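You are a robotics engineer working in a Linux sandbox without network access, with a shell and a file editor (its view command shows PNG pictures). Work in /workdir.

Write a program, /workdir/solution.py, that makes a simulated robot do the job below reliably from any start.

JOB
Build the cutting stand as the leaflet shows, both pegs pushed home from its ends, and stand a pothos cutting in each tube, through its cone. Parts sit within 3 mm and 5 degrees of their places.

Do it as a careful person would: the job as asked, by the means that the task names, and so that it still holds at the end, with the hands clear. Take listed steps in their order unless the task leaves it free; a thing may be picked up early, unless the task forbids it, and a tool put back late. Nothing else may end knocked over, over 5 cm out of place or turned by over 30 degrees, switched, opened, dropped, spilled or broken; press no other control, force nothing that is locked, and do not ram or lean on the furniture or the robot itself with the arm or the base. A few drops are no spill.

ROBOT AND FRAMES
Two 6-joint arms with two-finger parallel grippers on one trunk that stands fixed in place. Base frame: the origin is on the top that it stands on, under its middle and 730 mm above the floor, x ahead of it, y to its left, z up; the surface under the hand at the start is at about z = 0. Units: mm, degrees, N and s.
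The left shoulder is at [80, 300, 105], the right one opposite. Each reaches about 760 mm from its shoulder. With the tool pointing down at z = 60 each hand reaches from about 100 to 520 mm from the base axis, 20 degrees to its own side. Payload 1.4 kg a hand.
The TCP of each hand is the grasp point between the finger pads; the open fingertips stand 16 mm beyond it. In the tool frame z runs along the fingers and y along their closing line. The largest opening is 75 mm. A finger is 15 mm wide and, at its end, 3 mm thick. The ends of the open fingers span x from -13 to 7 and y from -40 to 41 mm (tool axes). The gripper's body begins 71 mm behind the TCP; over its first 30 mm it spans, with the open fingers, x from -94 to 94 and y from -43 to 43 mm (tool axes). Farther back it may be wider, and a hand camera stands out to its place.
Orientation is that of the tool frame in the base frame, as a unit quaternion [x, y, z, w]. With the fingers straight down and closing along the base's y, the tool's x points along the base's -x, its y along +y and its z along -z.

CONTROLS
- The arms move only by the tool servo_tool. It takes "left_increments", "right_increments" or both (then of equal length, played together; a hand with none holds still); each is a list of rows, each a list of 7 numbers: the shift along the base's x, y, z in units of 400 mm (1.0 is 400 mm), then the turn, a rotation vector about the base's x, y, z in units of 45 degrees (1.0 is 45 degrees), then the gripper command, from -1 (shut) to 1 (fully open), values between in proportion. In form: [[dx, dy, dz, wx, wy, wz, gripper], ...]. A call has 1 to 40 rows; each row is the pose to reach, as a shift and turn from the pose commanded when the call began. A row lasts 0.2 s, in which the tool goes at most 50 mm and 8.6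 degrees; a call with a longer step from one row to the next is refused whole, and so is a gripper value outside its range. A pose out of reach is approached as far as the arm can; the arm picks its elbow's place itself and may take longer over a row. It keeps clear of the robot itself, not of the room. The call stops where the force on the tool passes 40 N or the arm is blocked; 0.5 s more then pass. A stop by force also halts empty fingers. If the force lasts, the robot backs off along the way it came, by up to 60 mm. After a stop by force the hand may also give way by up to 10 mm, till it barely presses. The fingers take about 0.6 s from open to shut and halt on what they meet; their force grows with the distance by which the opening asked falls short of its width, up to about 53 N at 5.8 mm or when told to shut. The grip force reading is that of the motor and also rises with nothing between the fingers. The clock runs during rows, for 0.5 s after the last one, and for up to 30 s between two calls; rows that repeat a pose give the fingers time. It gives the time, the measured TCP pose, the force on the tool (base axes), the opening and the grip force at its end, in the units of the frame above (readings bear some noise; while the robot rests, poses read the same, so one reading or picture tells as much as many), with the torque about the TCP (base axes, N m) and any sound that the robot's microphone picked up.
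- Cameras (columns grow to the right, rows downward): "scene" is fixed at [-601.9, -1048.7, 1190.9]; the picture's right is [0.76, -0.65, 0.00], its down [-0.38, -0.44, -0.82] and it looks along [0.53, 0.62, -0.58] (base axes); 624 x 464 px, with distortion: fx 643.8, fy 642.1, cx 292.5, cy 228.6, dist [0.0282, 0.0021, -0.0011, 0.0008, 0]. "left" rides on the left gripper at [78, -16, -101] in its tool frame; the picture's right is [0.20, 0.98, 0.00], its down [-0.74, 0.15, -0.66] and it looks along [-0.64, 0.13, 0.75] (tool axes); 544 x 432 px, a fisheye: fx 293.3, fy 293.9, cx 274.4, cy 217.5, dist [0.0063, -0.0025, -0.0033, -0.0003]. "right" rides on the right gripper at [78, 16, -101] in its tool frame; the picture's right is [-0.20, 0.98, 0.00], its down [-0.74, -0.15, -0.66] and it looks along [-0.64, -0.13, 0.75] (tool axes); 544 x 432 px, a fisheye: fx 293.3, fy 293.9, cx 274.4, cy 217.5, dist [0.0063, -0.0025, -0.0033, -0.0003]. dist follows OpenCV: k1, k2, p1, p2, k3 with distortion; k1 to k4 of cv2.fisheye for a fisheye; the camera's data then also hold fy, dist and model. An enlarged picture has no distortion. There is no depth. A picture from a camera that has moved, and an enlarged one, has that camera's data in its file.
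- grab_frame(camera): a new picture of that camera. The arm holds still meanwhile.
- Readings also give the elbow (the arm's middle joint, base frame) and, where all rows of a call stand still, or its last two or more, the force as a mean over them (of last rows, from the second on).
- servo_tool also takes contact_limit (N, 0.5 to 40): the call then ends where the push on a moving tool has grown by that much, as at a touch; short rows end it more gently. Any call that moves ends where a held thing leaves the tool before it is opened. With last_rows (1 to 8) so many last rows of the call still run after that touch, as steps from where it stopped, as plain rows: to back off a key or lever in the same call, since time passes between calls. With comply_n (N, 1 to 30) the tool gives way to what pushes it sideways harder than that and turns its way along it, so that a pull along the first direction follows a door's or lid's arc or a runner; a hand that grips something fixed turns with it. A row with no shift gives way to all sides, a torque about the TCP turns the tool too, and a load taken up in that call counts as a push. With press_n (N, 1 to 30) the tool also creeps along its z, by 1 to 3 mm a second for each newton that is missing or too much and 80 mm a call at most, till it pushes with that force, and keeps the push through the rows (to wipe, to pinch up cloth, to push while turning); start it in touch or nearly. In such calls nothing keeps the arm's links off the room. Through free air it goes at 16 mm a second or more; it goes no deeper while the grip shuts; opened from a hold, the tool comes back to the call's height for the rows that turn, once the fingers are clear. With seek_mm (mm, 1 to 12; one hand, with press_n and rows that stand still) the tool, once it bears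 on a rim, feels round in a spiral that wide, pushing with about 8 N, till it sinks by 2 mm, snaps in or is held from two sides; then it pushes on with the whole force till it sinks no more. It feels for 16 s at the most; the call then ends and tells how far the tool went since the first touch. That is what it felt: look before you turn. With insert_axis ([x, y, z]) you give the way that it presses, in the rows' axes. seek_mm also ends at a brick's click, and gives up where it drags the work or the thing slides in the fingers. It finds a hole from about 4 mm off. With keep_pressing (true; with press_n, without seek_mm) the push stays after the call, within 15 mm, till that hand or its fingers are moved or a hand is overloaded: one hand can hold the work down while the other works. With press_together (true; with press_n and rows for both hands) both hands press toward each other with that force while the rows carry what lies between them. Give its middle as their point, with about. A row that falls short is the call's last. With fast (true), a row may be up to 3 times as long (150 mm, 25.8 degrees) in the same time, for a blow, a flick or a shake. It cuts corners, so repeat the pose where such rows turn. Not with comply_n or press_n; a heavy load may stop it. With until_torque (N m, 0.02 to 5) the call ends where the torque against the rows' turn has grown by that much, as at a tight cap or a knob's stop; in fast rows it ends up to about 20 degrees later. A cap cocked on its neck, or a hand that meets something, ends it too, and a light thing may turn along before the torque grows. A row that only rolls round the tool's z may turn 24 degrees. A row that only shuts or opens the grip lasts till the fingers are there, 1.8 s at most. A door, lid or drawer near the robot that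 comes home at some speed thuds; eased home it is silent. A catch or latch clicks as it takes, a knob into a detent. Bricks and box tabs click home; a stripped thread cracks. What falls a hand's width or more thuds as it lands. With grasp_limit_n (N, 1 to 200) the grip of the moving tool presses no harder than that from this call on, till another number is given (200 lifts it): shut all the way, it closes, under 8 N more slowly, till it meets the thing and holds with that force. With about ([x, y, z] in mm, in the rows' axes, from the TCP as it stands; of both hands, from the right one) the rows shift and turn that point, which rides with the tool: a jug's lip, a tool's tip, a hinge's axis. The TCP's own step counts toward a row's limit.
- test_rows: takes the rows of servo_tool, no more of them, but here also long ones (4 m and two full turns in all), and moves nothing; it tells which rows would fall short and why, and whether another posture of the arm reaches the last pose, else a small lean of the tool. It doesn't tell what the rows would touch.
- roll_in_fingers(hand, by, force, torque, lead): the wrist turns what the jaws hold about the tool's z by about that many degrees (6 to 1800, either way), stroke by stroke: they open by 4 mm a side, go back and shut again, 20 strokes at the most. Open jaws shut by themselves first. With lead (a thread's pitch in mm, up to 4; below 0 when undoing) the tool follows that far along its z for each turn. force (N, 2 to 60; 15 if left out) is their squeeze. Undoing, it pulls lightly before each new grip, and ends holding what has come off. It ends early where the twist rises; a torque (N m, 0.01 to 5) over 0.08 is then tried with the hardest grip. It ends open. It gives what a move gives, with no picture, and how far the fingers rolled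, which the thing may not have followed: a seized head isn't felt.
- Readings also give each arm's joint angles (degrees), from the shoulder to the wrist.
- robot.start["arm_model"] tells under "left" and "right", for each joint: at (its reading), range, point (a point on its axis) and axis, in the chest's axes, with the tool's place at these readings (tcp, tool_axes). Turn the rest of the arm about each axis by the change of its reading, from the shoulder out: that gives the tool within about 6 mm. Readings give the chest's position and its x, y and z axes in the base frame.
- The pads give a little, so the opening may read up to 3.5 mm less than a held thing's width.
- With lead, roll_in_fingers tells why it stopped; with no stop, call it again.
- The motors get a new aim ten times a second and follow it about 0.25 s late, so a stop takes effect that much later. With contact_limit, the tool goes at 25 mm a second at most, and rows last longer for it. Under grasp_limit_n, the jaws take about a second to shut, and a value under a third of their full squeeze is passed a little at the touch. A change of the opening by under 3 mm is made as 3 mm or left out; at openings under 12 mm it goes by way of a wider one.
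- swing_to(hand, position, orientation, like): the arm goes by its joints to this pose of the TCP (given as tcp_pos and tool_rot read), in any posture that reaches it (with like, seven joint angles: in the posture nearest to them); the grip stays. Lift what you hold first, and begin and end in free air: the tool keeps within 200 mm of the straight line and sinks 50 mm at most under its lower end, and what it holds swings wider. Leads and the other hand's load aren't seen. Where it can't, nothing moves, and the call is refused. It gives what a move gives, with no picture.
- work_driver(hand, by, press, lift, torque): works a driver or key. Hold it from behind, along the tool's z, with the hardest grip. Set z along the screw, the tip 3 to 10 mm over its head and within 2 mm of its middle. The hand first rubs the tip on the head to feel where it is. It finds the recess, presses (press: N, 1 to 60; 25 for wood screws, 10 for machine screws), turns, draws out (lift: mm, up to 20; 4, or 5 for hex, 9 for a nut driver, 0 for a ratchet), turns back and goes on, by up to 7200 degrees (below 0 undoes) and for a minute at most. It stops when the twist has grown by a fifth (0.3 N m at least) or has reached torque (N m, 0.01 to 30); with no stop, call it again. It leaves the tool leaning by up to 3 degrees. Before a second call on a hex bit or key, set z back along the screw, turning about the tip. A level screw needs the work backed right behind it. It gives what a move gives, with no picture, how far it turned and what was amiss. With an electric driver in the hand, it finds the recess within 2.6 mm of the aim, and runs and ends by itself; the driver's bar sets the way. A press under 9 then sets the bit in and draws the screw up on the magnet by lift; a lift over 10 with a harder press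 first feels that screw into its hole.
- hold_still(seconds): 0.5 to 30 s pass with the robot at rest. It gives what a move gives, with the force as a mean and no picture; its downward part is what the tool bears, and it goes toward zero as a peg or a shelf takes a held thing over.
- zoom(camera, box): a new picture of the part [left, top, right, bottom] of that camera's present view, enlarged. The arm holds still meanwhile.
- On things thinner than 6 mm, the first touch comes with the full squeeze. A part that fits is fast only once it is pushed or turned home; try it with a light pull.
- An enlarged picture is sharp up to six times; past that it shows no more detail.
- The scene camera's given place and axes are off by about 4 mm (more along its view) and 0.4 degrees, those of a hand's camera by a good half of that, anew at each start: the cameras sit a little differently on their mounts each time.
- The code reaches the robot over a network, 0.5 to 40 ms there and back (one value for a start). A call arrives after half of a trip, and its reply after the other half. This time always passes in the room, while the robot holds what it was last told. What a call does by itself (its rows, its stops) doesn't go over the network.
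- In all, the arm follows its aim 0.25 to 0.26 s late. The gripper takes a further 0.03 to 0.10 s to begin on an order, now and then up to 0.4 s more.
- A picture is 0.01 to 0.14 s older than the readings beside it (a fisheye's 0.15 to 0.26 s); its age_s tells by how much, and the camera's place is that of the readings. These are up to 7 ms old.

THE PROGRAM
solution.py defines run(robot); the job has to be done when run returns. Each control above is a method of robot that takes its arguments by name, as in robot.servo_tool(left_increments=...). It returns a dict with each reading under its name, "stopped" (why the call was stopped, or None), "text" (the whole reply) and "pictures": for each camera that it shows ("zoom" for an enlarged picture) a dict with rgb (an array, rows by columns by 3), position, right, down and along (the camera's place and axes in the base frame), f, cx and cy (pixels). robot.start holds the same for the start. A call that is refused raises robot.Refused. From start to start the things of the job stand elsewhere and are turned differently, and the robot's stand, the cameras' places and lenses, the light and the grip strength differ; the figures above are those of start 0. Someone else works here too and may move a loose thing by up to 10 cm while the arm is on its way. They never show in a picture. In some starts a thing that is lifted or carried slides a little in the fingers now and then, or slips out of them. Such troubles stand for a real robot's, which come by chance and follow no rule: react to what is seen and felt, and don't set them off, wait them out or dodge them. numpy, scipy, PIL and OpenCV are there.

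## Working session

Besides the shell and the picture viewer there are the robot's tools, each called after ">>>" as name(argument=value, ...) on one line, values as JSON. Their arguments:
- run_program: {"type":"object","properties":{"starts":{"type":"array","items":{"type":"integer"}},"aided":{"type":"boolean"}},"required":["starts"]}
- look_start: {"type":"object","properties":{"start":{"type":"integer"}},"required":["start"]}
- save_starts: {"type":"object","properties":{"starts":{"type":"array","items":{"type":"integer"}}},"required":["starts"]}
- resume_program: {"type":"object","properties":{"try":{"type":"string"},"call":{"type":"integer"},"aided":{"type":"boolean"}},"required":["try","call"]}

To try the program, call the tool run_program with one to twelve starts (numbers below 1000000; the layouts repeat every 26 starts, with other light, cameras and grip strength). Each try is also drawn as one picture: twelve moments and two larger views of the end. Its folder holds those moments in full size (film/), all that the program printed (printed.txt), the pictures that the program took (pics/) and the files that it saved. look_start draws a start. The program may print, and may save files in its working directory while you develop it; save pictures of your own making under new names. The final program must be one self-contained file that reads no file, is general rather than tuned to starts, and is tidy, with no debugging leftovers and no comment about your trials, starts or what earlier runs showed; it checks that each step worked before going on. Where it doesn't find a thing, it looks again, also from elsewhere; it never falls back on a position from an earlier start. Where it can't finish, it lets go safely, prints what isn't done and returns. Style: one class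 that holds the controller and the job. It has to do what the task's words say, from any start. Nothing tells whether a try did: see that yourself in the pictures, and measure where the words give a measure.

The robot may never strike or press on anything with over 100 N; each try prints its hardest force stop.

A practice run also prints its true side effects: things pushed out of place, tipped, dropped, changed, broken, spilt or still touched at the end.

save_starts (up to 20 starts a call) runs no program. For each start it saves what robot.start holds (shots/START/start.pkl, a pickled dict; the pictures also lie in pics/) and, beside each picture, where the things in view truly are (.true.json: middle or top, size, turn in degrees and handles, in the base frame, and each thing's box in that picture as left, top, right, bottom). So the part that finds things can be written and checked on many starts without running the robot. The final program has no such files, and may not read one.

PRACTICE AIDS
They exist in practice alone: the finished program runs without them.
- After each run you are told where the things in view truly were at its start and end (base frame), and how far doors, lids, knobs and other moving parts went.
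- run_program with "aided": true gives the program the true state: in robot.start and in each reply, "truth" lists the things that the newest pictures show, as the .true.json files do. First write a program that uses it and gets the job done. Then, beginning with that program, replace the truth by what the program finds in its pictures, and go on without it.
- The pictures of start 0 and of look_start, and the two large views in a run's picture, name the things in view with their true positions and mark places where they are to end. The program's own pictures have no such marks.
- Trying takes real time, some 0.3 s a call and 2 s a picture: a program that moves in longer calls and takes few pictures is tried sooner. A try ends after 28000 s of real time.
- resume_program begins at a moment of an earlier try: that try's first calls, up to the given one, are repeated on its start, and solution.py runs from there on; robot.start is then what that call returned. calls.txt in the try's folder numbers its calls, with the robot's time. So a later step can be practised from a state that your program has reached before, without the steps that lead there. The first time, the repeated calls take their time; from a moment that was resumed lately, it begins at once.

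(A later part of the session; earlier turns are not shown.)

```bash
cd /workdir; sed -n 1440,1830p core.py
```

```text
            views = self.close_views(corners(moved(form.solids, found.T)), 3, self.blockers())
            if kind == 'cutting':
                T, score = fit_lying_cutting(views, self.greens(views), found.T, 5, self.rng)
                found = Record(T=T, share=score - 0.2)
            else:
                found = locate(views, form, found.T, 4, STANDING, self.blockers())
        if found.share > least:
            thing = self.add(kind, found.T)
            for content, offset in IN_RACK if kind == 'rack' else ():
                self.add(content, found.T @ offset, thing)

    def take_stock(self):
        """Looks over the table, from ever new sides, until nothing is missing."""
        self.begin_search()
        views = []
        for count in (30, 10, 10):
            views += self.scan(TABLE, count, views)
            for kind in filter(self.missing, SOUGHT):
                for found in self.guesses(kind, views, TABLE, self.missing(kind)):
                    self.admit(kind, found)
                    if not self.missing(kind):
                        break
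            if not any(map(self.missing, SOUGHT)):
                break
        self.room = POLE + moved(WALL, shift(x=max(705, corners(self.solids(self.things))[:, 0].max())))

    def survey(self):
        self.begin_search()
        self.board = self.add('board', self.calibrate(self.first_sight_of_board()))
        self.take_stock()

    # ------------------------------------------------------------ planning

    def access(self, hand, thing, part, stations, turns, usable, hosts, ignored=()):
        """For each grip: what it costs to hold the thing, best turned, at all stations; and the open hand's way from the first."""
        grip, turned = grid(np.flatnonzero(usable), np.arange(len(turns))).T
        local = turns[turned] @ part.grips[grip]
        poses = stations[0] @ local
        others = self.obstacles(hand, [thing, *hosts, *ignored], True)
        fingers = hand_balls(hand, part.opening)

        def cost_at(poses):
            _, first, back = np.unique(poses.reshape(-1, 16).round(1) + 0, axis=0, return_index=True, return_inverse=True)
            a = self.solve(hand, poses[first])
            slack, cost = self.slack(hand, a), np.full(len(a), np.inf)
            low = apply(poses[first], fingers[:, :3])[..., 2].min(1)
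            i = np.flatnonzero((slack > 1.5) & (low > -0.3))
            near = self.clearance(hand, a[i], self.solids(hosts), part.opening, floor=-1.5, far=6)
            i, near = i[near > 1], near[near > 1]
            gap = self.clearance(hand, a[i], others, part.opening, floor=-20, far=20)
            cost[i] = np.where(gap > -2, 150 / np.maximum(gap + 5, 1) ** 2 + 1.5 / near + 8 / slack[i] + 0.01 * abs(a[i, 4]), np.inf)
            return cost[back.ravel()]

        def clear_of_thing(local):
            points = apply(local, fingers[:, :3]).reshape(-1, 3)
            gaps = np.min([distance(s, points) for s in SHAPES[thing.kind].solids], 0)
            return (gaps.reshape(len(local), -1) - fingers[:, 3]).min(1) > 1

        cost = np.zeros(len(poses))
        for station in stations:
            i = np.flatnonzero(np.isfinite(cost))
            cost[i] = np.maximum(cost[i], cost_at(station @ local[i])) if len(i) else 0
        best, ways = np.full(len(poses), np.inf), np.zeros((len(poses), 3))
        for upward, length, extra in ((0, HOVER, 0), (0.5, HOVER, 0.1), (1, HOVER, 0.2), (0, 28, 2), (0.5, 28, 2), (1, 28, 2)):
            way = length * unit(upward * np.eye(3)[2] - (1 - upward) * poses[:, :3, 2])
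            total = np.where(best > cost + extra + 1, cost + extra, np.inf)
            for share in (1, 0.6, 0.3, 0):
                i = np.flatnonzero(np.isfinite(total))
                if len(i):
                    away = shift(*(share * way[i]).T) @ poses[i]
                    clear = clear_of_thing(inverse(stations[0] @ turns[turned[i]]) @ away)
                    total[i] += np.where(clear, cost_at(away) / 5 if share else 0, np.inf)
            ways[total < best], best = way[total < best], np.minimum(best, total)
        best += min(thing.mishaps, 3) * self.rng.uniform(0, 1, len(best))
        out = Record(cost=np.full(len(usable), np.inf), turn=np.zeros((len(usable), 4, 4)), way=np.zeros((len(usable), 3)), stations=stations)
        order = np.argsort(-best)
        out.cost[grip[order]], out.turn[grip[order]], out.way[grip[order]] = best[order], turns[turned[order]], ways[order]
        return out

    def usable(self, part, ways=None):
        """For each hand, the grips that serve these ways; without ways, all."""
        return {hand: np.isfinite(ways[hand].cost) if ways else np.ones(len(part.grips), bool) for hand in SIDE}

    def possible(self, ways):
        return any(np.isfinite(way.cost).any() for way in ways.values())

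    def ways_to_take(self, thing, part, T, others=None, ignored=()):
        """How each hand can take a thing at T, or leave it there, by the grips that also serve the other ways."""
        hosts, lift, turns, way = [], np.array([0, 0, part.lift]), part.symmetry, ENTRIES[thing.kind]
        if T is thing.T and thing.host is self.board:
            hosts, lift = self.stand(), (T @ way.frame)[:3, 2] * (way.depth + 12)
        elif T is thing.T and thing.host:
            hosts = [thing.host]
        if thing.kind == 'cutting':
            turns = turn('z', [(np.degrees(np.arctan2(T[2, 1], T[2, 0])) + 7.5) % 15 - 7.5])
        stations = shift(*np.outer(lift, np.linspace(0, 1, int(norm(lift) / 45) + 2))) @ T
        return {hand: self.access(hand, thing, part, stations, turns, usable, hosts, ignored) for hand, usable in self.usable(part, others).items()}

    def ways_to_seat(self, thing, part, seat, others=None, ignored=()):
        turns, way = self.leaf_turns(seat) if thing.kind == 'cutting' else part.symmetry, ENTRIES[thing.kind]
        stations = self.before_seat(thing.kind, seat, np.linspace(way.last, way.depth + 12, int(way.depth / 45) + 2))
        stations = np.vstack([stations, [self.board.T @ way.lookout @ inverse(self.board.T) @ stations[-1]]])
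        hosts = self.stand()
        return {hand: self.access(hand, thing, part, stations, turns, usable, hosts, ignored) for hand, usable in self.usable(part, others).items()}

    def leaf_turns(self, seat):
        """The turns of a cutting in a seat that keep its leaf off the other seats and their leaves."""
        others = [apply(inverse(self.board.T) @ t.T, (0, 45, 205)) for t in self.things if t.kind == 'cutting' and t.seat is not None]
        others = np.array(others + [other[:3, 3] for other in STEPS['cutting'] if not np.array_equal(other, seat)])
        return ANY_YAW[norm(apply(seat @ ANY_YAW, (0, 55, 0))[:, None, :2] - others[:, :2]).min(1) > 42]

    def before_seat(self, kind, seat, gap, aside=np.eye(4)):
        """A part's pose on its way into a seat."""
        frame = ENTRIES[kind].frame
        return self.board.T @ seat @ frame @ shift(z=gap) @ aside @ inverse(frame)

    def best_move(self, thing, part, takes, leaves, seat=None):
        """The best hand and grip for both ends of a move; None if no grip serves both."""
        costs = {hand: part.cost + takes[hand].cost + leaves[hand].cost for hand in SIDE}
        hand = min(SIDE, key=lambda hand: costs[hand].min())
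        i = costs[hand].argmin()
        if not np.isfinite(costs[hand][i]):
            return None
        take, leave = (Record(way=ways[hand].way[i], stations=ways[hand].stations) for ways in (takes, leaves))
        turned = takes[hand].turn[i]
        return Record(cost=costs[hand][i], hand=hand, thing=thing, part=part, seat=seat, take=take, leave=leave,
                      grip=turned @ part.grips[i], turn=leaves[hand].turn[i] @ inverse(turned))

    def cheapest(self, moves, fair=FAIR_COST, count=1):
        """The cheapest of the moves, of which no more are worked out once so many have a fair cost."""
        found = []
        for move in filter(None, moves):
            found.append(move)
            if sum(m.cost < fair for m in found) == count:
                break
        return min(found, key=lambda m: m.cost, default=None)

    def free_places(self, thing, rest, near, avoided=()):
        """Poses in which a thing could rest on the bare table, those first that are roomy and near a point."""
        n = 1500
        poses = flat(*self.rng.uniform((140, -660, 0), (580, 660, 360), (n, 3)).T) @ rest
        body = balls(SHAPES[thing.kind].solids, 14)
        points = apply(poses, body[:, :3]).reshape(-1, 3)
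        feet = [s for arm in self.arms.values() for s in moved([drum(0, 100, 75)], arm.foot)]
        solids = self.room + feet + self.solids([t for t in self.things if t is not thing]) + list(avoided)
        room = (np.min([distance(s, points) for s in solids], 0).reshape(n, -1) - body[:, 3]).min(1)
        far = norm(apply(poses, body[:, :3].mean(0))[:, :2] - near)
        order = np.argsort(far / 8 - np.minimum(room, 60) + self.rng.uniform(0, 25, n))
        return poses[order[room[order] > 15][:40]]

    def rests_for(self, thing):
        """The poses to set a thing down in: the proper one, or else one that is no worse than its present one."""
        if thing.kind == 'cutting':
            return [lying(thing.T)]
        poses, up = rests(thing.kind), thing.T[2, :3]
        rank = np.argmin([abs(R[2, 2] - up[2]) if len(GRIPS[thing.kind][0].symmetry) > 1 else norm(R[2, :3] - up) for R in poses])
        return poses[:rank + 1]

    def plan_direct(self, thing, seat, ignored=()):
        def moves():
            for part in GRIPS[thing.kind]:
                takes = self.ways_to_take(thing, part, thing.T, ignored=ignored)
                yield self.best_move(thing, part, takes, self.ways_to_seat(thing, part, seat, takes, ignored), seat)

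        return self.cheapest(moves())

    def plan_relay(self, thing, seat, ignored=()):
        """A move to a place from which a hand can take the thing to its seat."""
        usual = GRIPS[thing.kind][0]
        leaves = self.ways_to_seat(thing, usual, seat, ignored=ignored)
        seater = min(SIDE, key=lambda hand: leaves[hand].cost.min())

        def moves():
            for part in GRIPS[thing.kind] if self.possible(leaves) else ():
                takes = self.ways_to_take(thing, part, thing.T, ignored=ignored)
                taker = min(SIDE, key=lambda hand: takes[hand].cost.min())
                near = (280, 180 * (SIDE[taker] + SIDE[seater]))
                for T in self.free_places(thing, self.rests_for(thing)[0], near) if self.possible(takes) else ():
                    first = self.best_move(thing, part, takes, self.ways_to_take(thing, part, T, takes, ignored))
                    second = first and self.best_move(thing, usual, self.ways_to_take(thing, usual, T, leaves, ignored), leaves)
                    if second:
                        first.cost = max(first.cost, second.cost) + 0.2 * min(first.cost, second.cost) + DETOUR
                        yield first

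        return self.cheapest(moves(), FAIR_COST + DETOUR, 3)

    def places_for(self, thing, part, takes, avoided=()):
        """Moves that take a thing to roomy places away from the board."""
        avoided = moved(SHAPES['board'].solids, self.board.T, 50) + list(avoided)
        for rest in self.rests_for(thing) if self.possible(takes) else ():
            places = self.free_places(thing, rest, (330, 1.3 * thing.T[1, 3]), avoided)
            move = self.cheapest((self.best_move(thing, part, takes, self.ways_to_take(thing, part, T, takes)) for T in places), count=3)
            if move:
                return move
        return None

    def plan_aside(self, thing, avoided=()):
        return self.measured(thing) and self.cheapest(
            self.places_for(thing, part, self.ways_to_take(thing, part, thing.T), avoided) for part in GRIPS[thing.kind])

    def loose(self, *kinds):
        return [t for t in self.things if t.kind in kinds and t.seat is None]

    def gap(self, thing, solids):
        body = balls(self.solids([thing]), 5)
        return min((distance(s, body[:, :3]) - body[:, 3]).min() for s in solids)

    def lying_on(self, thing):
        """The loose cuttings that a thing would carry along if it were lifted."""
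        swept = [s for z in range(10, 130, 6) for s in moved(self.solids([thing]), shift(z=z))]
        return [t for t in self.loose('cutting') if t is not thing and self.gap(t, swept) < 2]

    def plan_clearing(self, thing, seat):
        """A move that takes another loose thing out of the way of this one."""
        others = [t for t in self.loose('peg', 'tube', 'cone', 'cutting') if t is not thing]
        move = self.cheapest(plan(thing, seat, others) for plan in (self.plan_direct, self.plan_relay))
        if not move:
            return None
        poses = [T @ grip for end, grip in ((move.take, move.grip), (move.leave, move.turn @ move.grip))
                 for T in (*end.stations, shift(*end.way) @ end.stations[0])]
        lane = [s for a in self.solve(move.hand, np.array(poses)) for s in self.arm_solids(move.hand, a=a, opening=move.part.opening)]
        blockers = self.lying_on(thing) or sorted((t for t in others if self.gap(t, lane) < 8), key=lambda t: self.gap(t, lane))
        return self.cheapest(self.plan_aside(t, moved(lane, np.eye(4), 15)) for t in blockers if t.moves < 4)

    def next_move(self, kind, seats):
        """The most direct of the moves that bring a step forward."""
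        things = sorted(self.loose(kind), key=lambda t: t.T[1, 3])
        seats = sorted(seats, key=lambda seat: (self.board.T @ seat)[1, 3])
        order = sorted(np.ndindex(len(things), len(seats)), key=lambda p: (abs(p[0] - p[1]), things[p[0]].mishaps))
        pairs = [(things[i], seats[j]) for i, j in order]
        free = [(thing, seat) for thing, seat in pairs if not self.lying_on(thing)]

        def moves():
            yield from (self.measured(thing) and self.plan_direct(thing, seat) for thing, seat in free)
            yield from (self.measured(thing) and self.plan_relay(thing, seat) for thing, seat in free[:len(things)] if thing.moves < 4)
            yield from (self.measured(thing) and self.plan_clearing(thing, seat) for thing, seat in pairs[:len(things)])

        return (self.cheapest(self.plan_aside(cutting) for cutting in self.lying_on(self.board) if cutting.host is not self.board)
                or self.cheapest(moves()) or self.cheapest(self.plan_aside(thing) for thing in things if thing.moves < 4))

    # ------------------------------------------------------------ checking by eye

    def stand(self):
        return [self.board] + [t for t in self.things if t.seat is not None and t.kind != 'cutting']

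    def free_seats(self, kind):
        return [seat for seat in STEPS[kind] if not any(t.kind == kind and np.array_equal(t.seat, seat) for t in self.things)]

    def nearest_seat(self, thing):
        return min(self.free_seats(thing.kind), key=lambda seat: norm((self.board.T @ seat - thing.T)[:3, 3]))

    def offset(self, thing, seat):
        """How far a part is short of a seat, and how far beside the way into it."""
        way = ENTRIES[thing.kind]
        poses = inverse(self.board.T @ seat) @ thing.T @ GRIPS[thing.kind][0].symmetry
        off = min((apply(poses, way.foot) - way.foot) @ way.frame[:3, :3], key=lambda off: norm(off).max())
        return off[:, 2].max(), norm(off[:, :2]).max()

    def host_of(self, thing):
        """The board or the rack, if a part sticks in it."""
        if thing.kind in STEPS:
            way, (gap, aside) = ENTRIES[thing.kind], self.offset(thing, self.nearest_seat(thing))
            if -way.leeway[0] - 2 < gap < way.depth - 2 and aside < way.leeway[1] and thing.T[2, 2] > 0.95:
                return self.board
        return next((t for t in self.things if t.kind == 'rack' and t is not thing and distance(self.solids([t])[0], thing.T[None, :3, 3]) < -3), None)

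    def note(self, thing, T):
        """Notes a measured pose, and whether a part has reached its seat; a peg has only once it has been squeezed home."""
        self.put(thing, T)
        thing.lost, thing.host = False, self.host_of(thing)
        if thing.host is self.board and thing.kind != 'peg':
            self.accept(thing)

    def accept(self, thing):
        seat = self.nearest_seat(thing)
        if self.offset(thing, seat)[0] < ENTRIES[thing.kind].leeway[0]:
            thing.seat, thing.T = seat, thing.T if thing.kind == 'cutting' else self.board.T @ seat

    def round_seat(self, seat):
        """Points that span the stand near a seat."""
        top = corners(self.solids(self.stand()))[:, 2].max()
        return apply(self.board.T, grid(np.clip(seat[0, 3] + np.array([-110, 110]), -200, 200), (-48, 48), (24, top)))

    def sight(self, views, thing, T, doubt, spread=STANDING):
        """A fit for a thing that should be near T, together with what is fixed in it."""
        if thing.kind == 'cutting':
            maps = self.greens(views, thing)
            if thing.host is self.board:
                T = fit_standing_cutting(views, maps, self.board.T @ self.nearest_seat(thing), self.rng)[0]
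                return Record(T=T, share=green_share(views, maps, T) - 0.1)
            T, score = fit_lying_cutting(views, maps, T, doubt, self.rng)
            return Record(T=T, share=score - 0.1)
        members = [thing] + [t for t in self.known() if t.host is thing and t.seat is not None and t.kind not in ('tube', 'cutting')]
        form = joined([(SHAPES[t.kind], inverse(thing.T) @ t.T) for t in members]) if members[1:] else SHAPES[thing.kind]
        blockers = self.blockers(*members) + moved(self.solids([t for t in self.things if t.lost and t.host is thing]), np.eye(4), 2)
        if thing.host is self.board and spread is not FALLEN:
            way, seat = ENTRIES[thing.kind], self.nearest_seat(thing)
            found = locate_along(views, form, self.board.T @ seat, (self.board.T @ seat @ way.frame)[:3, 2] * way.depth, blockers)
        else:
            found = locate(views, form, T, doubt, LOOSE if thing.host and spread is STANDING else spread, blockers)
        found.share *= min(found.count / 25, 1)
        return found

    def find_stand(self, views, doubt=5):
        """Notes where exactly the stand stands, if the views show it."""
        found = self.sight(views, self.board, flat(*self.board.T[:2, 3], yaw_of(self.board.T)), doubt)
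        seen = found.share > 0.5 and found.count > 60
        if seen:
            self.put(self.board, found.T)
        return seen

    def find_again(self, hand, thing):
        """Looks at a thing from where the hand is and notes where exactly it stands, if it is there."""
        if thing.host is self.board:
            self.find_stand([self.look(hand, self.round_seat(self.nearest_seat(thing)))])
        view = self.look(hand, corners(self.solids([thing])), 18)
        if thing.kind == 'cutting':
            if thing.views:
                T = self.sight(thing.views + [view, view], thing, thing.T, 1.5).T
                thing.T = T @ turn('z', -untwist(inverse(thing.T) @ T)[5])
            return bool(thing.views) and greenness([view], self.greens([view], thing), thing.T[None])[0] > 0.4
        found = self.sight([view], thing, thing.T, 7)
        if found.share > 0.45:
            self.note(thing, found.T)
        return found.share > 0.45

    def look_closely(self, thing, poses):
        """Looks from several sides whether a thing is near one of the poses, and notes it there."""
        points, in_stand = corners(moved(SHAPES[thing.kind].solids, poses[0])), thing.host is self.board
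        if in_stand:
            points = np.vstack([points, self.round_seat(self.nearest_seat(thing))[1::2]])
        views = self.close_views(points, 4 if thing.kind == 'cutting' else 3, self.blockers(thing), 35 if in_stand else 50)
        if in_stand:
            self.find_stand(views)
        fits = [self.sight(views, thing, T, 5 if thing.kind == 'cutting' else 12) for T in poses]
        best = max(fits, key=lambda found: found.share)
        if thing.kind in STEPS and thing.kind != 'cutting' and best.share < 0.75:
            best = max([best] + [self.sight(views, thing, T, 12, FALLEN) for T in poses], key=lambda found: found.share - 0.1 * (found is not best))
        if best.share > (0.5 if thing.kind in STEPS else INVENTORY[thing.kind][2]):
            thing.views = views if thing.kind == 'cutting' else None
            self.note(thing, best.T)
        return not thing.lost

    def measured(self, thing):
        """Measures a lying cutting from close by, unless that has been done."""
        if thing.kind == 'cutting' and not thing.views:
            thing.lost = True
            if not self.look_closely(thing, [thing.T]):
                raise RuntimeError('a cutting is not where it was')
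        return True

    def search(self, thing, views, region):
        """Looks closely at the places where the views may show a thing, standing or fallen over, on the table or on another thing."""
        tops = {round(SHAPES[t.kind].level + t.T[2, 3]) for t in self.known() if t.kind in ('board', 'rack', 'block', 'rail')
                and self.gap(thing, moved(self.solids([t]), shift(z=-t.T[2, 3]))) < 50}
        small = thing.kind in TUMBLES
        guesses = [found for base in {0} | (tops if small else set()) for rest in [None] + rests(thing.kind)[1:]
                   for found in self.guesses(thing.kind, views, region, 1, rest, base) if found.share > 0.3]
        guesses = [found.T for found in sorted(guesses, key=lambda found: -found.share)]
        for _ in range(3):
            middles = [apply(T, SHAPES[thing.kind].solids[0].T[:3, 3]) for T in guesses]
            near = [norm(middle - middles[0]) < 35 for middle in middles]
            if guesses and self.look_closely(thing, [T for T, close in zip(guesses, near) if close][:5]):
                return True
            guesses = [T for T, close in zip(guesses, near) if not close]
        return False

    def find_lost(self, thing):
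        """Looks for a thing that is not as expected: at its place, where its host has got to, round that place, then all over the table."""
        self.begin_search()
        if self.look_closely(thing, [thing.T]):
            return
        host, thing.host = thing.host, None
        if host:
            host.lost, before = True, host.T
            self.find_lost(host)
            thing.T = host.T @ inverse(before) @ thing.T
            if norm((host.T - before)[:3, 3]) > 6 and self.look_closely(thing, [thing.T]):
                return
        body, views = corners(self.solids([thing]))[:, :2], []
        for reach, count in ((130, 7), (260, 9), (2000, 25), (2000, 15)):
            region = np.maximum(body.min(0) - reach, TABLE[0]) // CELL * CELL, np.minimum(body.max(0) + reach, TABLE[1])
            views += self.scan(region, count, views)
            if self.search(thing, views, region):
                return
        raise RuntimeError(f'the {thing.kind} cannot be found')

    def check_grip(self, hand, doubt=4, witnesses=()):
        """Looks at what the hand holds and notes how it sits between the fingers."""
        arm, tool = self.arms[hand], self.tool(hand)
        thing = arm.held
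```

```bash
cd /workdir; sed -n 1830,2140p core.py; cat dev.py; cat dev_b.py; cat mk.sh
```

```text
        thing = arm.held
        views = list(witnesses) or [self.look(hand, corners(self.solids([thing])), 12)]
        if thing.kind == 'cutting':
            pivot = axes(np.cross(tool[:3, 1], thing.T[:3, 2]), tool[:3, 1], thing.T[:3, 2], tool[:3, 3])
            spread = np.array([3, 3, 4, 3, 6, 12] if witnesses else [1, 0.5, 4, 0.5, doubt, 12])
            maps = self.greens(views, thing)
            T = fit_cutting(views, maps, thing.T, pivot, spread, self.rng)[0]
            grip, seen = inverse(tool) @ T, green_share(views, maps, T) > 0.6
        else:
            if witnesses:
                found = locate(views, SHAPES[thing.kind], thing.T, doubt, SEATED, self.blockers(thing))
                found.T = inverse(tool) @ found.T
            else:
                found = locate_held(views[0], SHAPES[thing.kind], tool, arm.grip, doubt, self.blockers(thing))
            grip, seen = found.T, found.share > 0.45 and found.count > 25
        if seen:
            arm.grip, thing.T = grip, tool @ grip
        return seen

    def sight_seat(self, move):
        """Measures the held part and the stand; where the hand's own camera cannot see both, the other hand's does."""
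        hand, kind, way = move.hand, move.thing.kind, ENTRIES[move.thing.kind]
        lookout = self.board.T @ way.lookout @ inverse(self.board.T) @ self.tool(hand, self.aim_at_seat(move, way.depth + 12))
        self.go_to(hand, lookout)
        self.settle(hand, lookout, tries=1)
        gripped = self.check_grip(hand, 6) or self.check_grip(hand, 14)
        if gripped and kind not in ('rail', 'cutting') and self.find_stand([self.look(hand, self.round_seat(move.seat))]):
            return
        points = np.vstack([corners(self.solids([move.thing])), self.round_seat(move.seat)[1::2]])
        views = self.close_views(points, 3, self.blockers(move.thing, *self.stand()), 35)
        self.park(OTHER[hand])
        if not self.find_stand(views):
            self.board.lost = True
            raise RuntimeError('the stand is not where it was')
        if not (self.check_grip(hand, 6, views) or gripped):
            raise RuntimeError(f'the {kind} cannot be seen in the hand')

    # ------------------------------------------------------------ handling

    def hover(self, move, T):
        """Brings the open hand to where it begins its way to a grip at T."""
        self.set_fingers(move.hand, move.part.opening)
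        self.go_to(move.hand, shift(*move.take.way) @ T)
        self.settle(move.hand, shift(*move.take.way) @ T, tries=1)

    def close_in(self, move, T):
        """Takes the open fingers round a thing; fingertips that belong on the table are set down on it."""
        hand, way = move.hand, unit(move.take.way)
        lowest = apply(T, hand_balls(hand, move.part.opening)[:, :3])[:, 2].min()
        for back, tolerance in ((20, 1.2), (7 if lowest < 2 else 0, 1.0)):
            self.glide(hand, shift(*back * way) @ T, 30)
            self.settle(hand, shift(*back * way) @ T, tolerance, tries=3)
        if lowest < 2:
            self.glide(hand, shift(z=-lowest - 2) @ T, 12)

    def holds(self, move):
        opening = self.arms[move.hand].opening
        return max(move.part.width - 4.5, move.part.closed + 0.15) < opening < move.part.width + 2.5

    def take(self, move):
        hand, thing, part, arm = move.hand, move.thing, move.part, self.arms[move.hand]
        self.hover(move, thing.T @ move.grip)
        if not self.find_again(hand, thing):
            thing.lost = True
            raise RuntimeError(f'the {thing.kind} is not where it was')
        if thing.seat is not None:
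            return
        thing.lost = True
        self.close_in(move, thing.T @ move.grip)
        self.set_fingers(hand, part.closed, grasp_limit_n=part.force)
        if not self.holds(move):
            self.let_go(hand, part.opening, move.take.way)
            raise RuntimeError(f'the fingers missed the {thing.kind}')
        off = untwist(inverse(self.tool(hand)) @ thing.T @ move.grip) * (1, 0, 1, 0, 1, 0)
        arm.held, arm.move, arm.grip = thing, move, twist(off) @ inverse(move.grip)
        thing.host, thing.views, thing.lost = None, None, False
        self.glide(hand, move.take.stations[-1] @ inverse(move.take.stations[0]) @ self.tool(hand))
        if not (self.check_grip(hand) or self.check_grip(hand, 12) or self.holds(move)):
            self.lose(hand)

    def let_go(self, hand, opening, way):
        self.arms[hand].held = None
        self.command(hand, np.tile(self.arms[hand].read, (2, 1)))
        self.set_fingers(hand, opening)
        self.glide(hand, shift(*way) @ self.tool(hand))
        self.settle(hand, self.tool(hand), tries=1)

    def release(self, move, T):
        """Lets go of a thing that should now rest at T, and looks whether it does."""
        thing = move.thing
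        thing.T, thing.lost, thing.host = T, True, None if move.seat is None else self.board
        self.let_go(move.hand, move.part.opening, move.leave.way)
        if thing.kind != 'cutting':
            self.find_again(move.hand, thing)
            thing.lost |= move.seat is not None and thing.seat is None and thing.kind != 'peg'

    def to_tool(self, move):
        """The tool's pose in the frame of the place that the held thing is to take; a cutting may take it with any roll."""
        T = move.turn @ inverse(self.arms[move.hand].grip)
        return turn('z', -untwist(T @ inverse(move.turn @ move.grip))[5]) @ T if move.thing.kind == 'cutting' else T

    def set_down(self, move):
        hand, place = move.hand, move.leave.stations[0]
        self.go_to(hand, move.leave.stations[-1] @ self.to_tool(move))
        self.check_grip(hand)
        T = place @ self.to_tool(move)
        self.glide(hand, shift(z=12) @ T)
        self.settle(hand, shift(z=12) @ T, 2)
        self.glide(hand, shift(z=-2) @ T, 15)
        move.thing.moves += 1
        self.release(move, place @ move.turn)

    def put_away(self, hand):
        """Sets down a thing that could not be brought to where it was meant to go; if nowhere else, then where it came from."""
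        arm = self.arms[hand]
        move, thing = arm.move, arm.held
        self.back_out(move)
        part = Record(**{**vars(move.part), 'grips': move.grip[None], 'cost': np.zeros(1), 'symmetry': np.eye(4)[None]})
        takes = {h: Record(cost=np.array([0 if h == hand else np.inf]), turn=np.eye(4)[None], way=[move.take.way], stations=move.take.stations)
                 for h in SIDE}
        thing.T = move.take.stations[0].copy()
        arm.move = self.places_for(thing, part, takes) or Record(**{**vars(move), 'leave': move.take, 'turn': np.eye(4), 'seat': None})
        self.set_down(arm.move)

    # ------------------------------------------------------------ fitting

    def aim_at_seat(self, move, gap, x=0.0, y=0.0, tilt=0.0, push_x=0.0, push_y=0.0, push=0.0):
        """The postures for the held part so far short of its seat, with its foot so far aside, so tilted and so pushed.

        x and y run away from the wrist. A part that is deep in its hole swings about the rim.
        """
        kind, way, to_tool = move.thing.kind, ENTRIES[move.thing.kind], self.to_tool(move)
        sx, sy = np.where((inverse(way.frame) @ move.turn @ move.grip)[:2, 2] < 0, -1, 1)
        swing = np.degrees((way.depth - gap > 45) / np.maximum(way.depth - gap, 1))
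        aside = shift(sx * x, sy * y) @ turn('y', sx * (way.tilt[0] * tilt - swing * x)) @ turn('x', sy * (swing * y - way.tilt[1] * tilt))
        force = np.stack(np.broadcast_arrays(sx * push_x, sy * push_y, -push), -1) @ (self.board.T @ move.seat @ way.frame)[:3, :3].T
        poses = self.before_seat(kind, move.seat, gap, aside) @ to_tool
        return self.pressing(move.hand, poses, apply(inverse(to_tool), way.foot).mean(0), force)

    def left_to_go(self, move):
        return self.offset(move.thing, move.seat)[0]

    def line_up(self, move, *aim):
        """Brings the held part, in free air, exactly before its seat."""
        self.follow(move.hand, self.aim_at_seat(move, *np.transpose([aim])), 40)
        foot = apply(inverse(self.to_tool(move)), ENTRIES[move.thing.kind].foot)
        self.settle(move.hand, self.tool(move.hand, self.aim_at_seat(move, *aim)), 1.2, foot)

    def feel_in(self, move, error):
        """Sets the held part on the rim of its seat and slides it to where it drops in."""
        hand, way = move.hand, ENTRIES[move.thing.kind]
        rim, (x, y) = way.depth, way.slides[0, :2] + error
        self.line_up(move, rim + 10, x, y, 1)
        path = [(rim + 10, x, y, 1, 0, 0, 0), (rim - 1, x, y, 1, 0, 0, 0)]
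        for gap, (dx, dy, push_x, push_y) in zip(np.linspace(rim - 1, rim - 3, len(way.slides)), way.slides):
            path.append((gap, dx + error[0], dy + error[1], 1, push_x, push_y, way.push))
        path.append((rim - 6, 0, 0, 0.3, 0, 0, way.push / 2))
        self.follow(hand, self.aim_at_seat(move, *np.transpose(path)), 22)
        self.wiggle(hand, self.aim_at_seat(move, rim - 7, push=way.push / 2))
        return self.left_to_go(move) < rim - 4

    def push_in(self, move):
        """Works a part that has found its seat in all the way, with more force where it sticks."""
        hand, kind, way = move.hand, move.thing.kind, ENTRIES[move.thing.kind]
        gaps = np.linspace(way.depth - 7, way.last, int(np.ceil((way.depth - 7 - way.last) / 20)) + 1)
        for start, goal in zip(gaps, gaps[1:]):
            self.wiggle(hand, self.aim_at_seat(move, np.linspace(start, goal, len(GENTLE))))
            for push in way.push * np.array([1, 2]):
                if self.left_to_go(move) > goal + (4 if goal > way.last else 1.5) or (goal == 0 and push == way.push):
                    self.wiggle(hand, self.aim_at_seat(move, max(goal, self.left_to_go(move) - 3), push=push))
            if kind == 'rail':
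                self.check_grip(hand, 6)
        return self.left_to_go(move) < {'rail': 10, 'peg': 23}.get(kind, 3)

    def lower_in(self, move, error):
        """Lowers a round part into its seat and stirs it, under a light push, where it catches."""
        hand, way = move.hand, ENTRIES[move.thing.kind]
        gap = way.depth + 8
        self.line_up(move, gap, *error)
        for goal in (way.depth - 8, way.last) if move.thing.kind == 'tube' else (way.last,):
            self.follow(hand, self.aim_at_seat(move, np.linspace(gap, goal, 8)), 25)
            for k in range(13):
                x, y = min(k * 1.5, 2 + k / 4) * np.array([np.cos(1.3 * k), np.sin(1.3 * k)])
                self.wiggle(hand, self.aim_at_seat(move, max(goal, self.left_to_go(move) - 3), x, y, 0, x / 6, y / 6, way.push), GENTLE[5:])
                if self.left_to_go(move) < goal + 2.5:
                    break
            else:
                return False
            gap = goal
        self.wiggle(hand, self.aim_at_seat(move, way.last, push=way.push / 2), GENTLE[7:])
        if move.thing.kind == 'cutting':
            self.check_grip(hand, 8)
        return move.thing.kind != 'cutting' or self.offset(move.thing, move.seat)[1] < 20 and self.left_to_go(move) < 15

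    def back_out(self, move):
        """Draws the held part out of its seat, if it is in or at it."""
        if move.seat is not None:
            (gap, aside), hover = self.offset(move.thing, move.seat), ENTRIES[move.thing.kind].depth + 12
            if gap < hover - 3 and aside < 40:
                out = (self.board.T @ move.seat @ ENTRIES[move.thing.kind].frame)[:3, 2]
                self.glide(move.hand, shift(*(hover - gap) * out) @ self.tool(move.hand), 25)

    def mount(self, move):
        kind, way = move.thing.kind, ENTRIES[move.thing.kind]
        for attempt in range(4):
            self.sight_seat(move)
            error = self.rng.normal(size=2) * min(attempt / 2, 1.2)
            if self.feel_in(move, error) and self.push_in(move) if len(way.slides) else self.lower_in(move, error):
                return self.release(move, self.before_seat(kind, move.seat, self.left_to_go(move) if kind == 'peg' else 0) @ move.turn)
            self.back_out(move)
        raise RuntimeError(f'the {kind} does not go into its seat')

    def squeeze_home(self, peg):
        """Squeezes a peg that sticks in its hole; the opening of the fingers tells whether its head has met the upright."""
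        seat = self.nearest_seat(peg)
        stations = (self.board.T @ seat)[None]
        ways = {hand: self.access(hand, peg, SQUEEZE, stations, SQUEEZE.symmetry, usable, self.stand()) for hand, usable in self.usable(SQUEEZE).items()}
        move = self.best_move(peg, SQUEEZE, ways, ways)
        if not move:
            raise RuntimeError('no hand can squeeze the peg home')
        hand, way = move.hand, unit(move.take.way)
        self.hover(move, self.board.T @ seat @ move.grip)
        self.find_stand([self.look(hand, self.round_seat(seat))])
        T, peg.lost = self.board.T @ seat @ move.grip, True
        self.glide(hand, shift(*8 * way) @ T)
        self.settle(hand, shift(*8 * way) @ T, 1.0)
        self.wiggle(hand, self.reach(hand, shift(*np.outer(way, np.linspace(8, 0, len(GENTLE)))) @ T))
        self.set_fingers(hand, 0, grasp_limit_n=200)
        self.set_fingers(hand, 0)
        home = abs(self.arms[hand].opening - SQUEEZE.width) < 1
        self.let_go(hand, SQUEEZE.opening, move.take.way)
        if not self.find_again(hand, peg):
            self.find_lost(peg)
        if home and peg.host is self.board:
            self.accept(peg)
        if peg.seat is None:
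            peg.mishaps += 1
            raise RuntimeError('the peg is not home yet')

    # ------------------------------------------------------------ the job

    def advance(self, kind):
        """Does the next thing that a step needs."""
        holding, lost = [hand for hand in SIDE if self.arms[hand].held], [t for t in self.things if t.lost]
        if holding:
            return self.put_away(holding[0])
        if not self.board:
            return self.survey()
        if lost:
            return self.find_lost(lost[0])
        if not self.loose(kind):
            return self.take_stock()
        self.searching = False
        for peg in self.loose('peg'):
            if peg.host is self.board:
                return self.squeeze_home(peg)
        move = self.next_move(kind, self.free_seats(kind))
        if not move:
            raise RuntimeError(f'no {kind} can be brought to its seat')
        move.thing.mishaps += 1
        self.take(move)
        if self.arms[move.hand].held:
            self.set_down(move) if move.seat is None else self.mount(move)
        move.thing.mishaps -= 1

    def step(self, kind):
        """Works at a step until all its seats are filled; False if troubles do not end."""
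        troubles = 0
        for _ in range(12 * len(STEPS[kind]) + 20):
            if not self.free_seats(kind) or troubles > 6 + 2 * len(STEPS[kind]):
                break
            try:
                self.advance(kind)
            except Exception as trouble:
                troubles += 1
                print(f'{kind}: {trouble}')
        return not self.free_seats(kind)

    def lay_down(self, hand):
        """Lowers what the hand holds until it bears on something, and lets go."""
        arm = self.arms[hand]
        a = self.solve(hand, shift(z=-np.arange(0, 600, 4)) @ self.tool(hand))
        a = a[:np.cumprod(self.slack(hand, a) > -1).sum()]
        gaps = self.clearance(hand, a, self.obstacles(hand), load=self.load(hand))
        self.follow(hand, a[:np.cumprod(gaps > 0).sum() + 1], 30)
        self.let_go(hand, arm.move.part.opening, (0, 0, HOVER))

    def finish(self):
        """Frees the hands and takes them clear of everything."""
        for hand, arm in self.arms.items():
            for action in (self.put_away, self.lay_down, self.park):
                try:
                    if arm.held or action == self.park:
                        action(hand)
                except Exception as trouble:
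                    print(trouble)

    def work(self):
        done = all(self.step(kind) for kind in STEPS)
        self.finish()
        left = [f'{len(self.free_seats(kind))} x {kind}' for kind in STEPS if self.free_seats(kind)]
        print('The stand is built and the cuttings stand in it.' if done else 'Not done: ' + ', '.join(left))


def run(robot):
    Builder(robot).work()

import sys, pickle, time, glob, re, traceback
np.set_printoptions(precision=1, suppress=True, linewidth=200)
LOG = open('log.txt', 'w', buffering=1); T0 = time.time()
START = int(re.search(r'start(\d+)', os.getcwd()).group(1)) if 'start' in os.getcwd() else -1
def log(*a): print(f'[{R.n} {time.time()-T0:.0f}s]', *a, file=LOG)
class Spy:
    def __init__(s, r): s.r, s.n, s.start, s.Refused, s.t = r, 0, r.start, r.Refused, r.start['time_s']
    def __getattr__(s, k):
        def f(**kw):
            try: rep = getattr(s.r, k)(**kw)
            except s.Refused as x: log('REFUSED', k, x, kw); raise
            s.n += 1; s.t = rep.get('time_s', s.t)
            if rep.get('stopped') or 'press_n' in kw or 'sound' in rep: log('REPLY', k, 'tcp', rep.get('left_tcp_pos'), rep.get('right_tcp_pos'), {a: v for a, v in kw.items() if 'incr' not in a}, rep.get('stopped'), [l for l in rep['text'].split('\n') if not re.match(r'(left|right|chest|time_s)', l)])
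            return rep
        return f
def checkpoint(b, tag):
    b.take_reply(b.robot.hold_still(seconds=0.5))
    pickle.dump((R.n, {k: v for k, v in b.__dict__.items() if k not in ('robot', 'scan')}), open(f'/workdir/state/{START}_{R.t:.1f}.pkl', 'wb'))
    log('CHECKPOINT', tag, 'call', R.n, f'{START}_{R.t:.1f}')
def fmt(T): return f'({T[0,3]:.1f},{T[1,3]:.1f},{T[2,3]:.1f} yaw {yaw_of(T):.1f} tilt {np.degrees(np.arccos(min(1,T[2,2]))):.1f})'
PIC = [0]
def save(view, items, tag):
    im = np.ascontiguousarray((view.image // 64).astype(np.uint8))
    for form, T, bl in items:
        if form is SHAPES['cutting']: cv2.polylines(im, [pixels(view, apply(inverse(view.C) @ T, CUTTING_OUTLINE)).astype(np.int32)], False, (255, 0, 0), 1); continue
        for p in visible_edges(view, form, T, bl, 7)[1]: cv2.circle(im, (int(p[0]*16+.5), int(p[1]*16+.5)), 12, (255, 0, 0), -1, cv2.LINE_AA, 4)
    u = view.C[2, :2]; im = np.ascontiguousarray(np.rot90(im, int(np.round(np.arctan2(u[0], -u[1]) / np.pi * 2)) % 4))
    PIC[0] += 1; cv2.putText(im, f'{PIC[0]} c{R.n} {tag}', (4, 20), 0, .7, (255, 255, 0), 2)
    cv2.imwrite(f'v{PIC[0]:03d}_{tag.split()[0]}.jpg', im[..., ::-1])
def keep(tag, views, *args):
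    V = [Record(**{**v.__dict__, 'image': cv2.imencode('.jpg', (v.image // 64).astype(np.uint8), [1, 97])[1]}) for v in views]
    pickle.dump((tag, R.n, V, args), open(f'k{PIC[0]:03d}.pkl', 'wb'))
_bf = best_fit
def best_fit(views, form, T, poses, scores, spread, blockers=()):
    r = _bf(views, form, T, poses, scores, spread, blockers)
    caller = sys._getframe(1).f_code.co_name
    if caller in ('locate', 'locate_along'):
        name = next((k for k, v in SHAPES.items() if v is form), 'stand')
        if 0 < len(views) < 5:
            for v in views: save(v, [(form, r.T, blockers)], f'{name} {r.share:.2f}')
            keep(caller, views, form if name == 'stand' else name, T, spread, blockers, r.T)
        log(caller, name, len(views), f'pic {PIC[0]} share {r.share:.2f} n {r.count}', 'moved', untwist(inverse(T) @ r.T), fmt(r.T))
    return r
_held = locate_held
def locate_held(view, form, tool, grip, doubt, blockers):
    r = _held(view, form, tool, grip, doubt, blockers); save(view, [(form, tool @ r.T, blockers)], f'held {r.share:.2f}')
    keep('held', [view], next(k for k, v in SHAPES.items() if v is form), tool, grip, doubt, blockers, r.T)
    log('held', f'pic {PIC[0]} share {r.share:.2f} n {r.count}', 'slid', untwist(r.T @ inverse(grip)))
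    return r
def wrap(name, show):
    f = getattr(Builder, name)
    def g(self, *a, **k):
        r = f(self, *a, **k); m = show(self, r, *a, **k)
        if m is not None: log(name, m)
        return r
    setattr(Builder, name, g)
wrap('settle', lambda b, r, h, T, tolerance=.7, points=((0, 0, 0),), **k: f'{r} {(apply(b.tool(h), points) - apply(T, points)).ravel()} rot {untwist(b.tool(h) @ inverse(T))[3:]}')
LAST = [None]
def once(m):
    if m != LAST[0]: LAST[0] = m; return m
wrap('left_to_go', lambda b, r, m: once(f'{r:.1f} {untwist(inverse(b.board.T @ m.seat) @ m.thing.T @ inverse(m.turn))} F {b.reply[m.hand + "_contact_force"]} w {b.arms[m.hand].opening}'))
for name in ('set_down', 'mount'): wrap(name, lambda b, r, m: f'=== {m.thing.kind}{m.thing.serial} ' + st(b, m.thing))
def st(b, t): return f"{'SEATED' if t.seat is not None else 'LOST' if t.lost else 'loose'} host {t.host and t.host.kind} {fmt(t.T)}"
for name in ('find_lost', 'squeeze_home'): wrap(name, lambda b, r, t, *a: f'=== {t.kind}{t.serial} ' + st(b, t))
wrap('offset', lambda b, r, t, s: f'{t.kind}{t.serial} gap {r[0]:.1f} aside {r[1]:.1f}' if sys._getframe(2).f_code.co_name == 'host_of' and r[1] < 40 else None)
class Abort(BaseException): pass
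_adv = Builder.advance
def advance(self, kind):
    if self.board: checkpoint(self, kind)
    try: return _adv(self, kind)
    except (RuntimeError, R.Refused) as x: log('=== TROUBLE', x, [f.name for f in traceback.extract_tb(x.__traceback__)][2:]); raise
    except Exception: log(traceback.format_exc()); print('crash', traceback.format_exc().splitlines()[-1]); raise Abort
Builder.advance = advance
_take = Builder.take
def take(self, m): log(f'=== take {m.thing.kind}{m.thing.serial} ' + desc(self, m)); return _take(self, m)
Builder.take = take
_fc = fit_cutting
def fit_cutting(views, maps, T, pivot, spread, rng, lying=False):
    r = _fc(views, maps, T, pivot, spread, rng, lying)
    if len(views) < 8:
        for v in views[-1:] if len(views) > 4 else views: save(v, [(SHAPES['cutting'], r[0], [])], f'cutting {r[1]:.2f}')
        keep('cutting', views, T, pivot, spread, r)
        log('fit_cutting', len(views), f'pic {PIC[0]} score {r[1]:.2f}', untwist(inverse(pivot) @ r[0] @ inverse(T) @ pivot), fmt(r[0]))
    return r
wrap('set_fingers', lambda b, r, h, o, **k: f'{h} {o} -> {b.arms[h].opening} force {b.reply[h + "_finger_force"]}')
wrap('go', lambda b, r, h, a: None if r else f'FAILED {h} {a}')
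def desc(b, m):
    G = m.grip; T = m.thing.T @ G; f = [i for i, p in enumerate(GRIPS[m.thing.kind]) if p is m.part]
    return f"{fmt(m.thing.T)} {m.hand}{f} cost {m.cost:.1f} {'seat %.0f' % m.seat[0,3] if m.seat is not None else 'RELAY ' + fmt(m.leave.stations[0])} tcp {G[:3,3].round()} lean {np.degrees(np.arccos(-G[2,2])):.0f} a {b.solve(m.hand,T).round()}"
def chart(b, views):
    c = overhead(views, 8, TABLE, [])
    im = np.clip(np.exp(c[..., :1] + c[..., 1:2] * np.array([.5, 0, -.5]) + c[..., 2:3] * np.array([-.3, .7, -.3])) * 1.6, 0, 255).astype(np.uint8)
    for t in b.things:
        for s in moved(SHAPES[t.kind].solids, t.T):
            cv2.polylines(im, [cv2.convexHull(((corners([s])[:, :2] - TABLE[0]) / CELL)[:, ::-1].astype(np.int32))], True, (255, 0, 0), 1)
    cv2.imwrite('map.png', im[::-1, ::-1, ::-1])
def begin(robot):
    global R
    R = Spy(robot)
    if robot.start['time_s'] < 1: return Builder(R)
    else:
        b = Builder.__new__(Builder); b.robot = R
        f = min(glob.glob(f'/workdir/state/{START}_*.pkl'), key=lambda f: abs(float(f[:-4].split('_')[-1]) - R.t))
        R.n, d = pickle.load(open(f, 'rb')); b.__dict__.update(d); log('resumed', f, R.t)
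    return b
_stock = Builder.take_stock
def take_stock(b):
    V = []; sc = b.scan
    def scan(*a): v = sc(*a); V.extend(v); log('scan', len(v), [k for k in INVENTORY if b.missing(k)]); return v
    b.scan = scan
    try: _stock(b)
    finally: del b.scan
    chart(b, V); keep('survey', V); os.rename(f'k{PIC[0]:03d}.pkl', 'survey.pkl')
    for t in b.things: log(t.serial, t.kind, fmt(t.T))
    log('=== missing', [k for k in INVENTORY if b.missing(k)], 'cpu', time.process_time())
Builder.take_stock = take_stock
_search = Builder.search
def search(b, thing, views, region):
    PIC[0] += 1; keep('search', views, thing.serial, region); log('search', f'k{PIC[0]:03d}', len(views), region); return _search(b, thing, views, region)
Builder.search = search
_gs = green_share
def green_share(views, maps, T):
    r = _gs(views, maps, T); log('green_share', f'{r:.2f} marks', int(green_marks(views, maps, T[None])[1][0] @ CUTTING_MARKS[:, 3].clip(0))); return r
def run(robot):
    b = begin(robot)
    try:
        b.work()
        log('=== END', [k for k in STEPS if b.free_seats(k)], 'sim', R.t, 'cpu', time.process_time())
    except Abort: pass
#!/bin/bash
cd /workdir; { echo "import os; os.environ['OMP_NUM_THREADS']=os.environ['OPENBLAS_NUM_THREADS']='1'"; cat core.py "$@"; } > solution.py; python3 -m py_compile solution.py
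```

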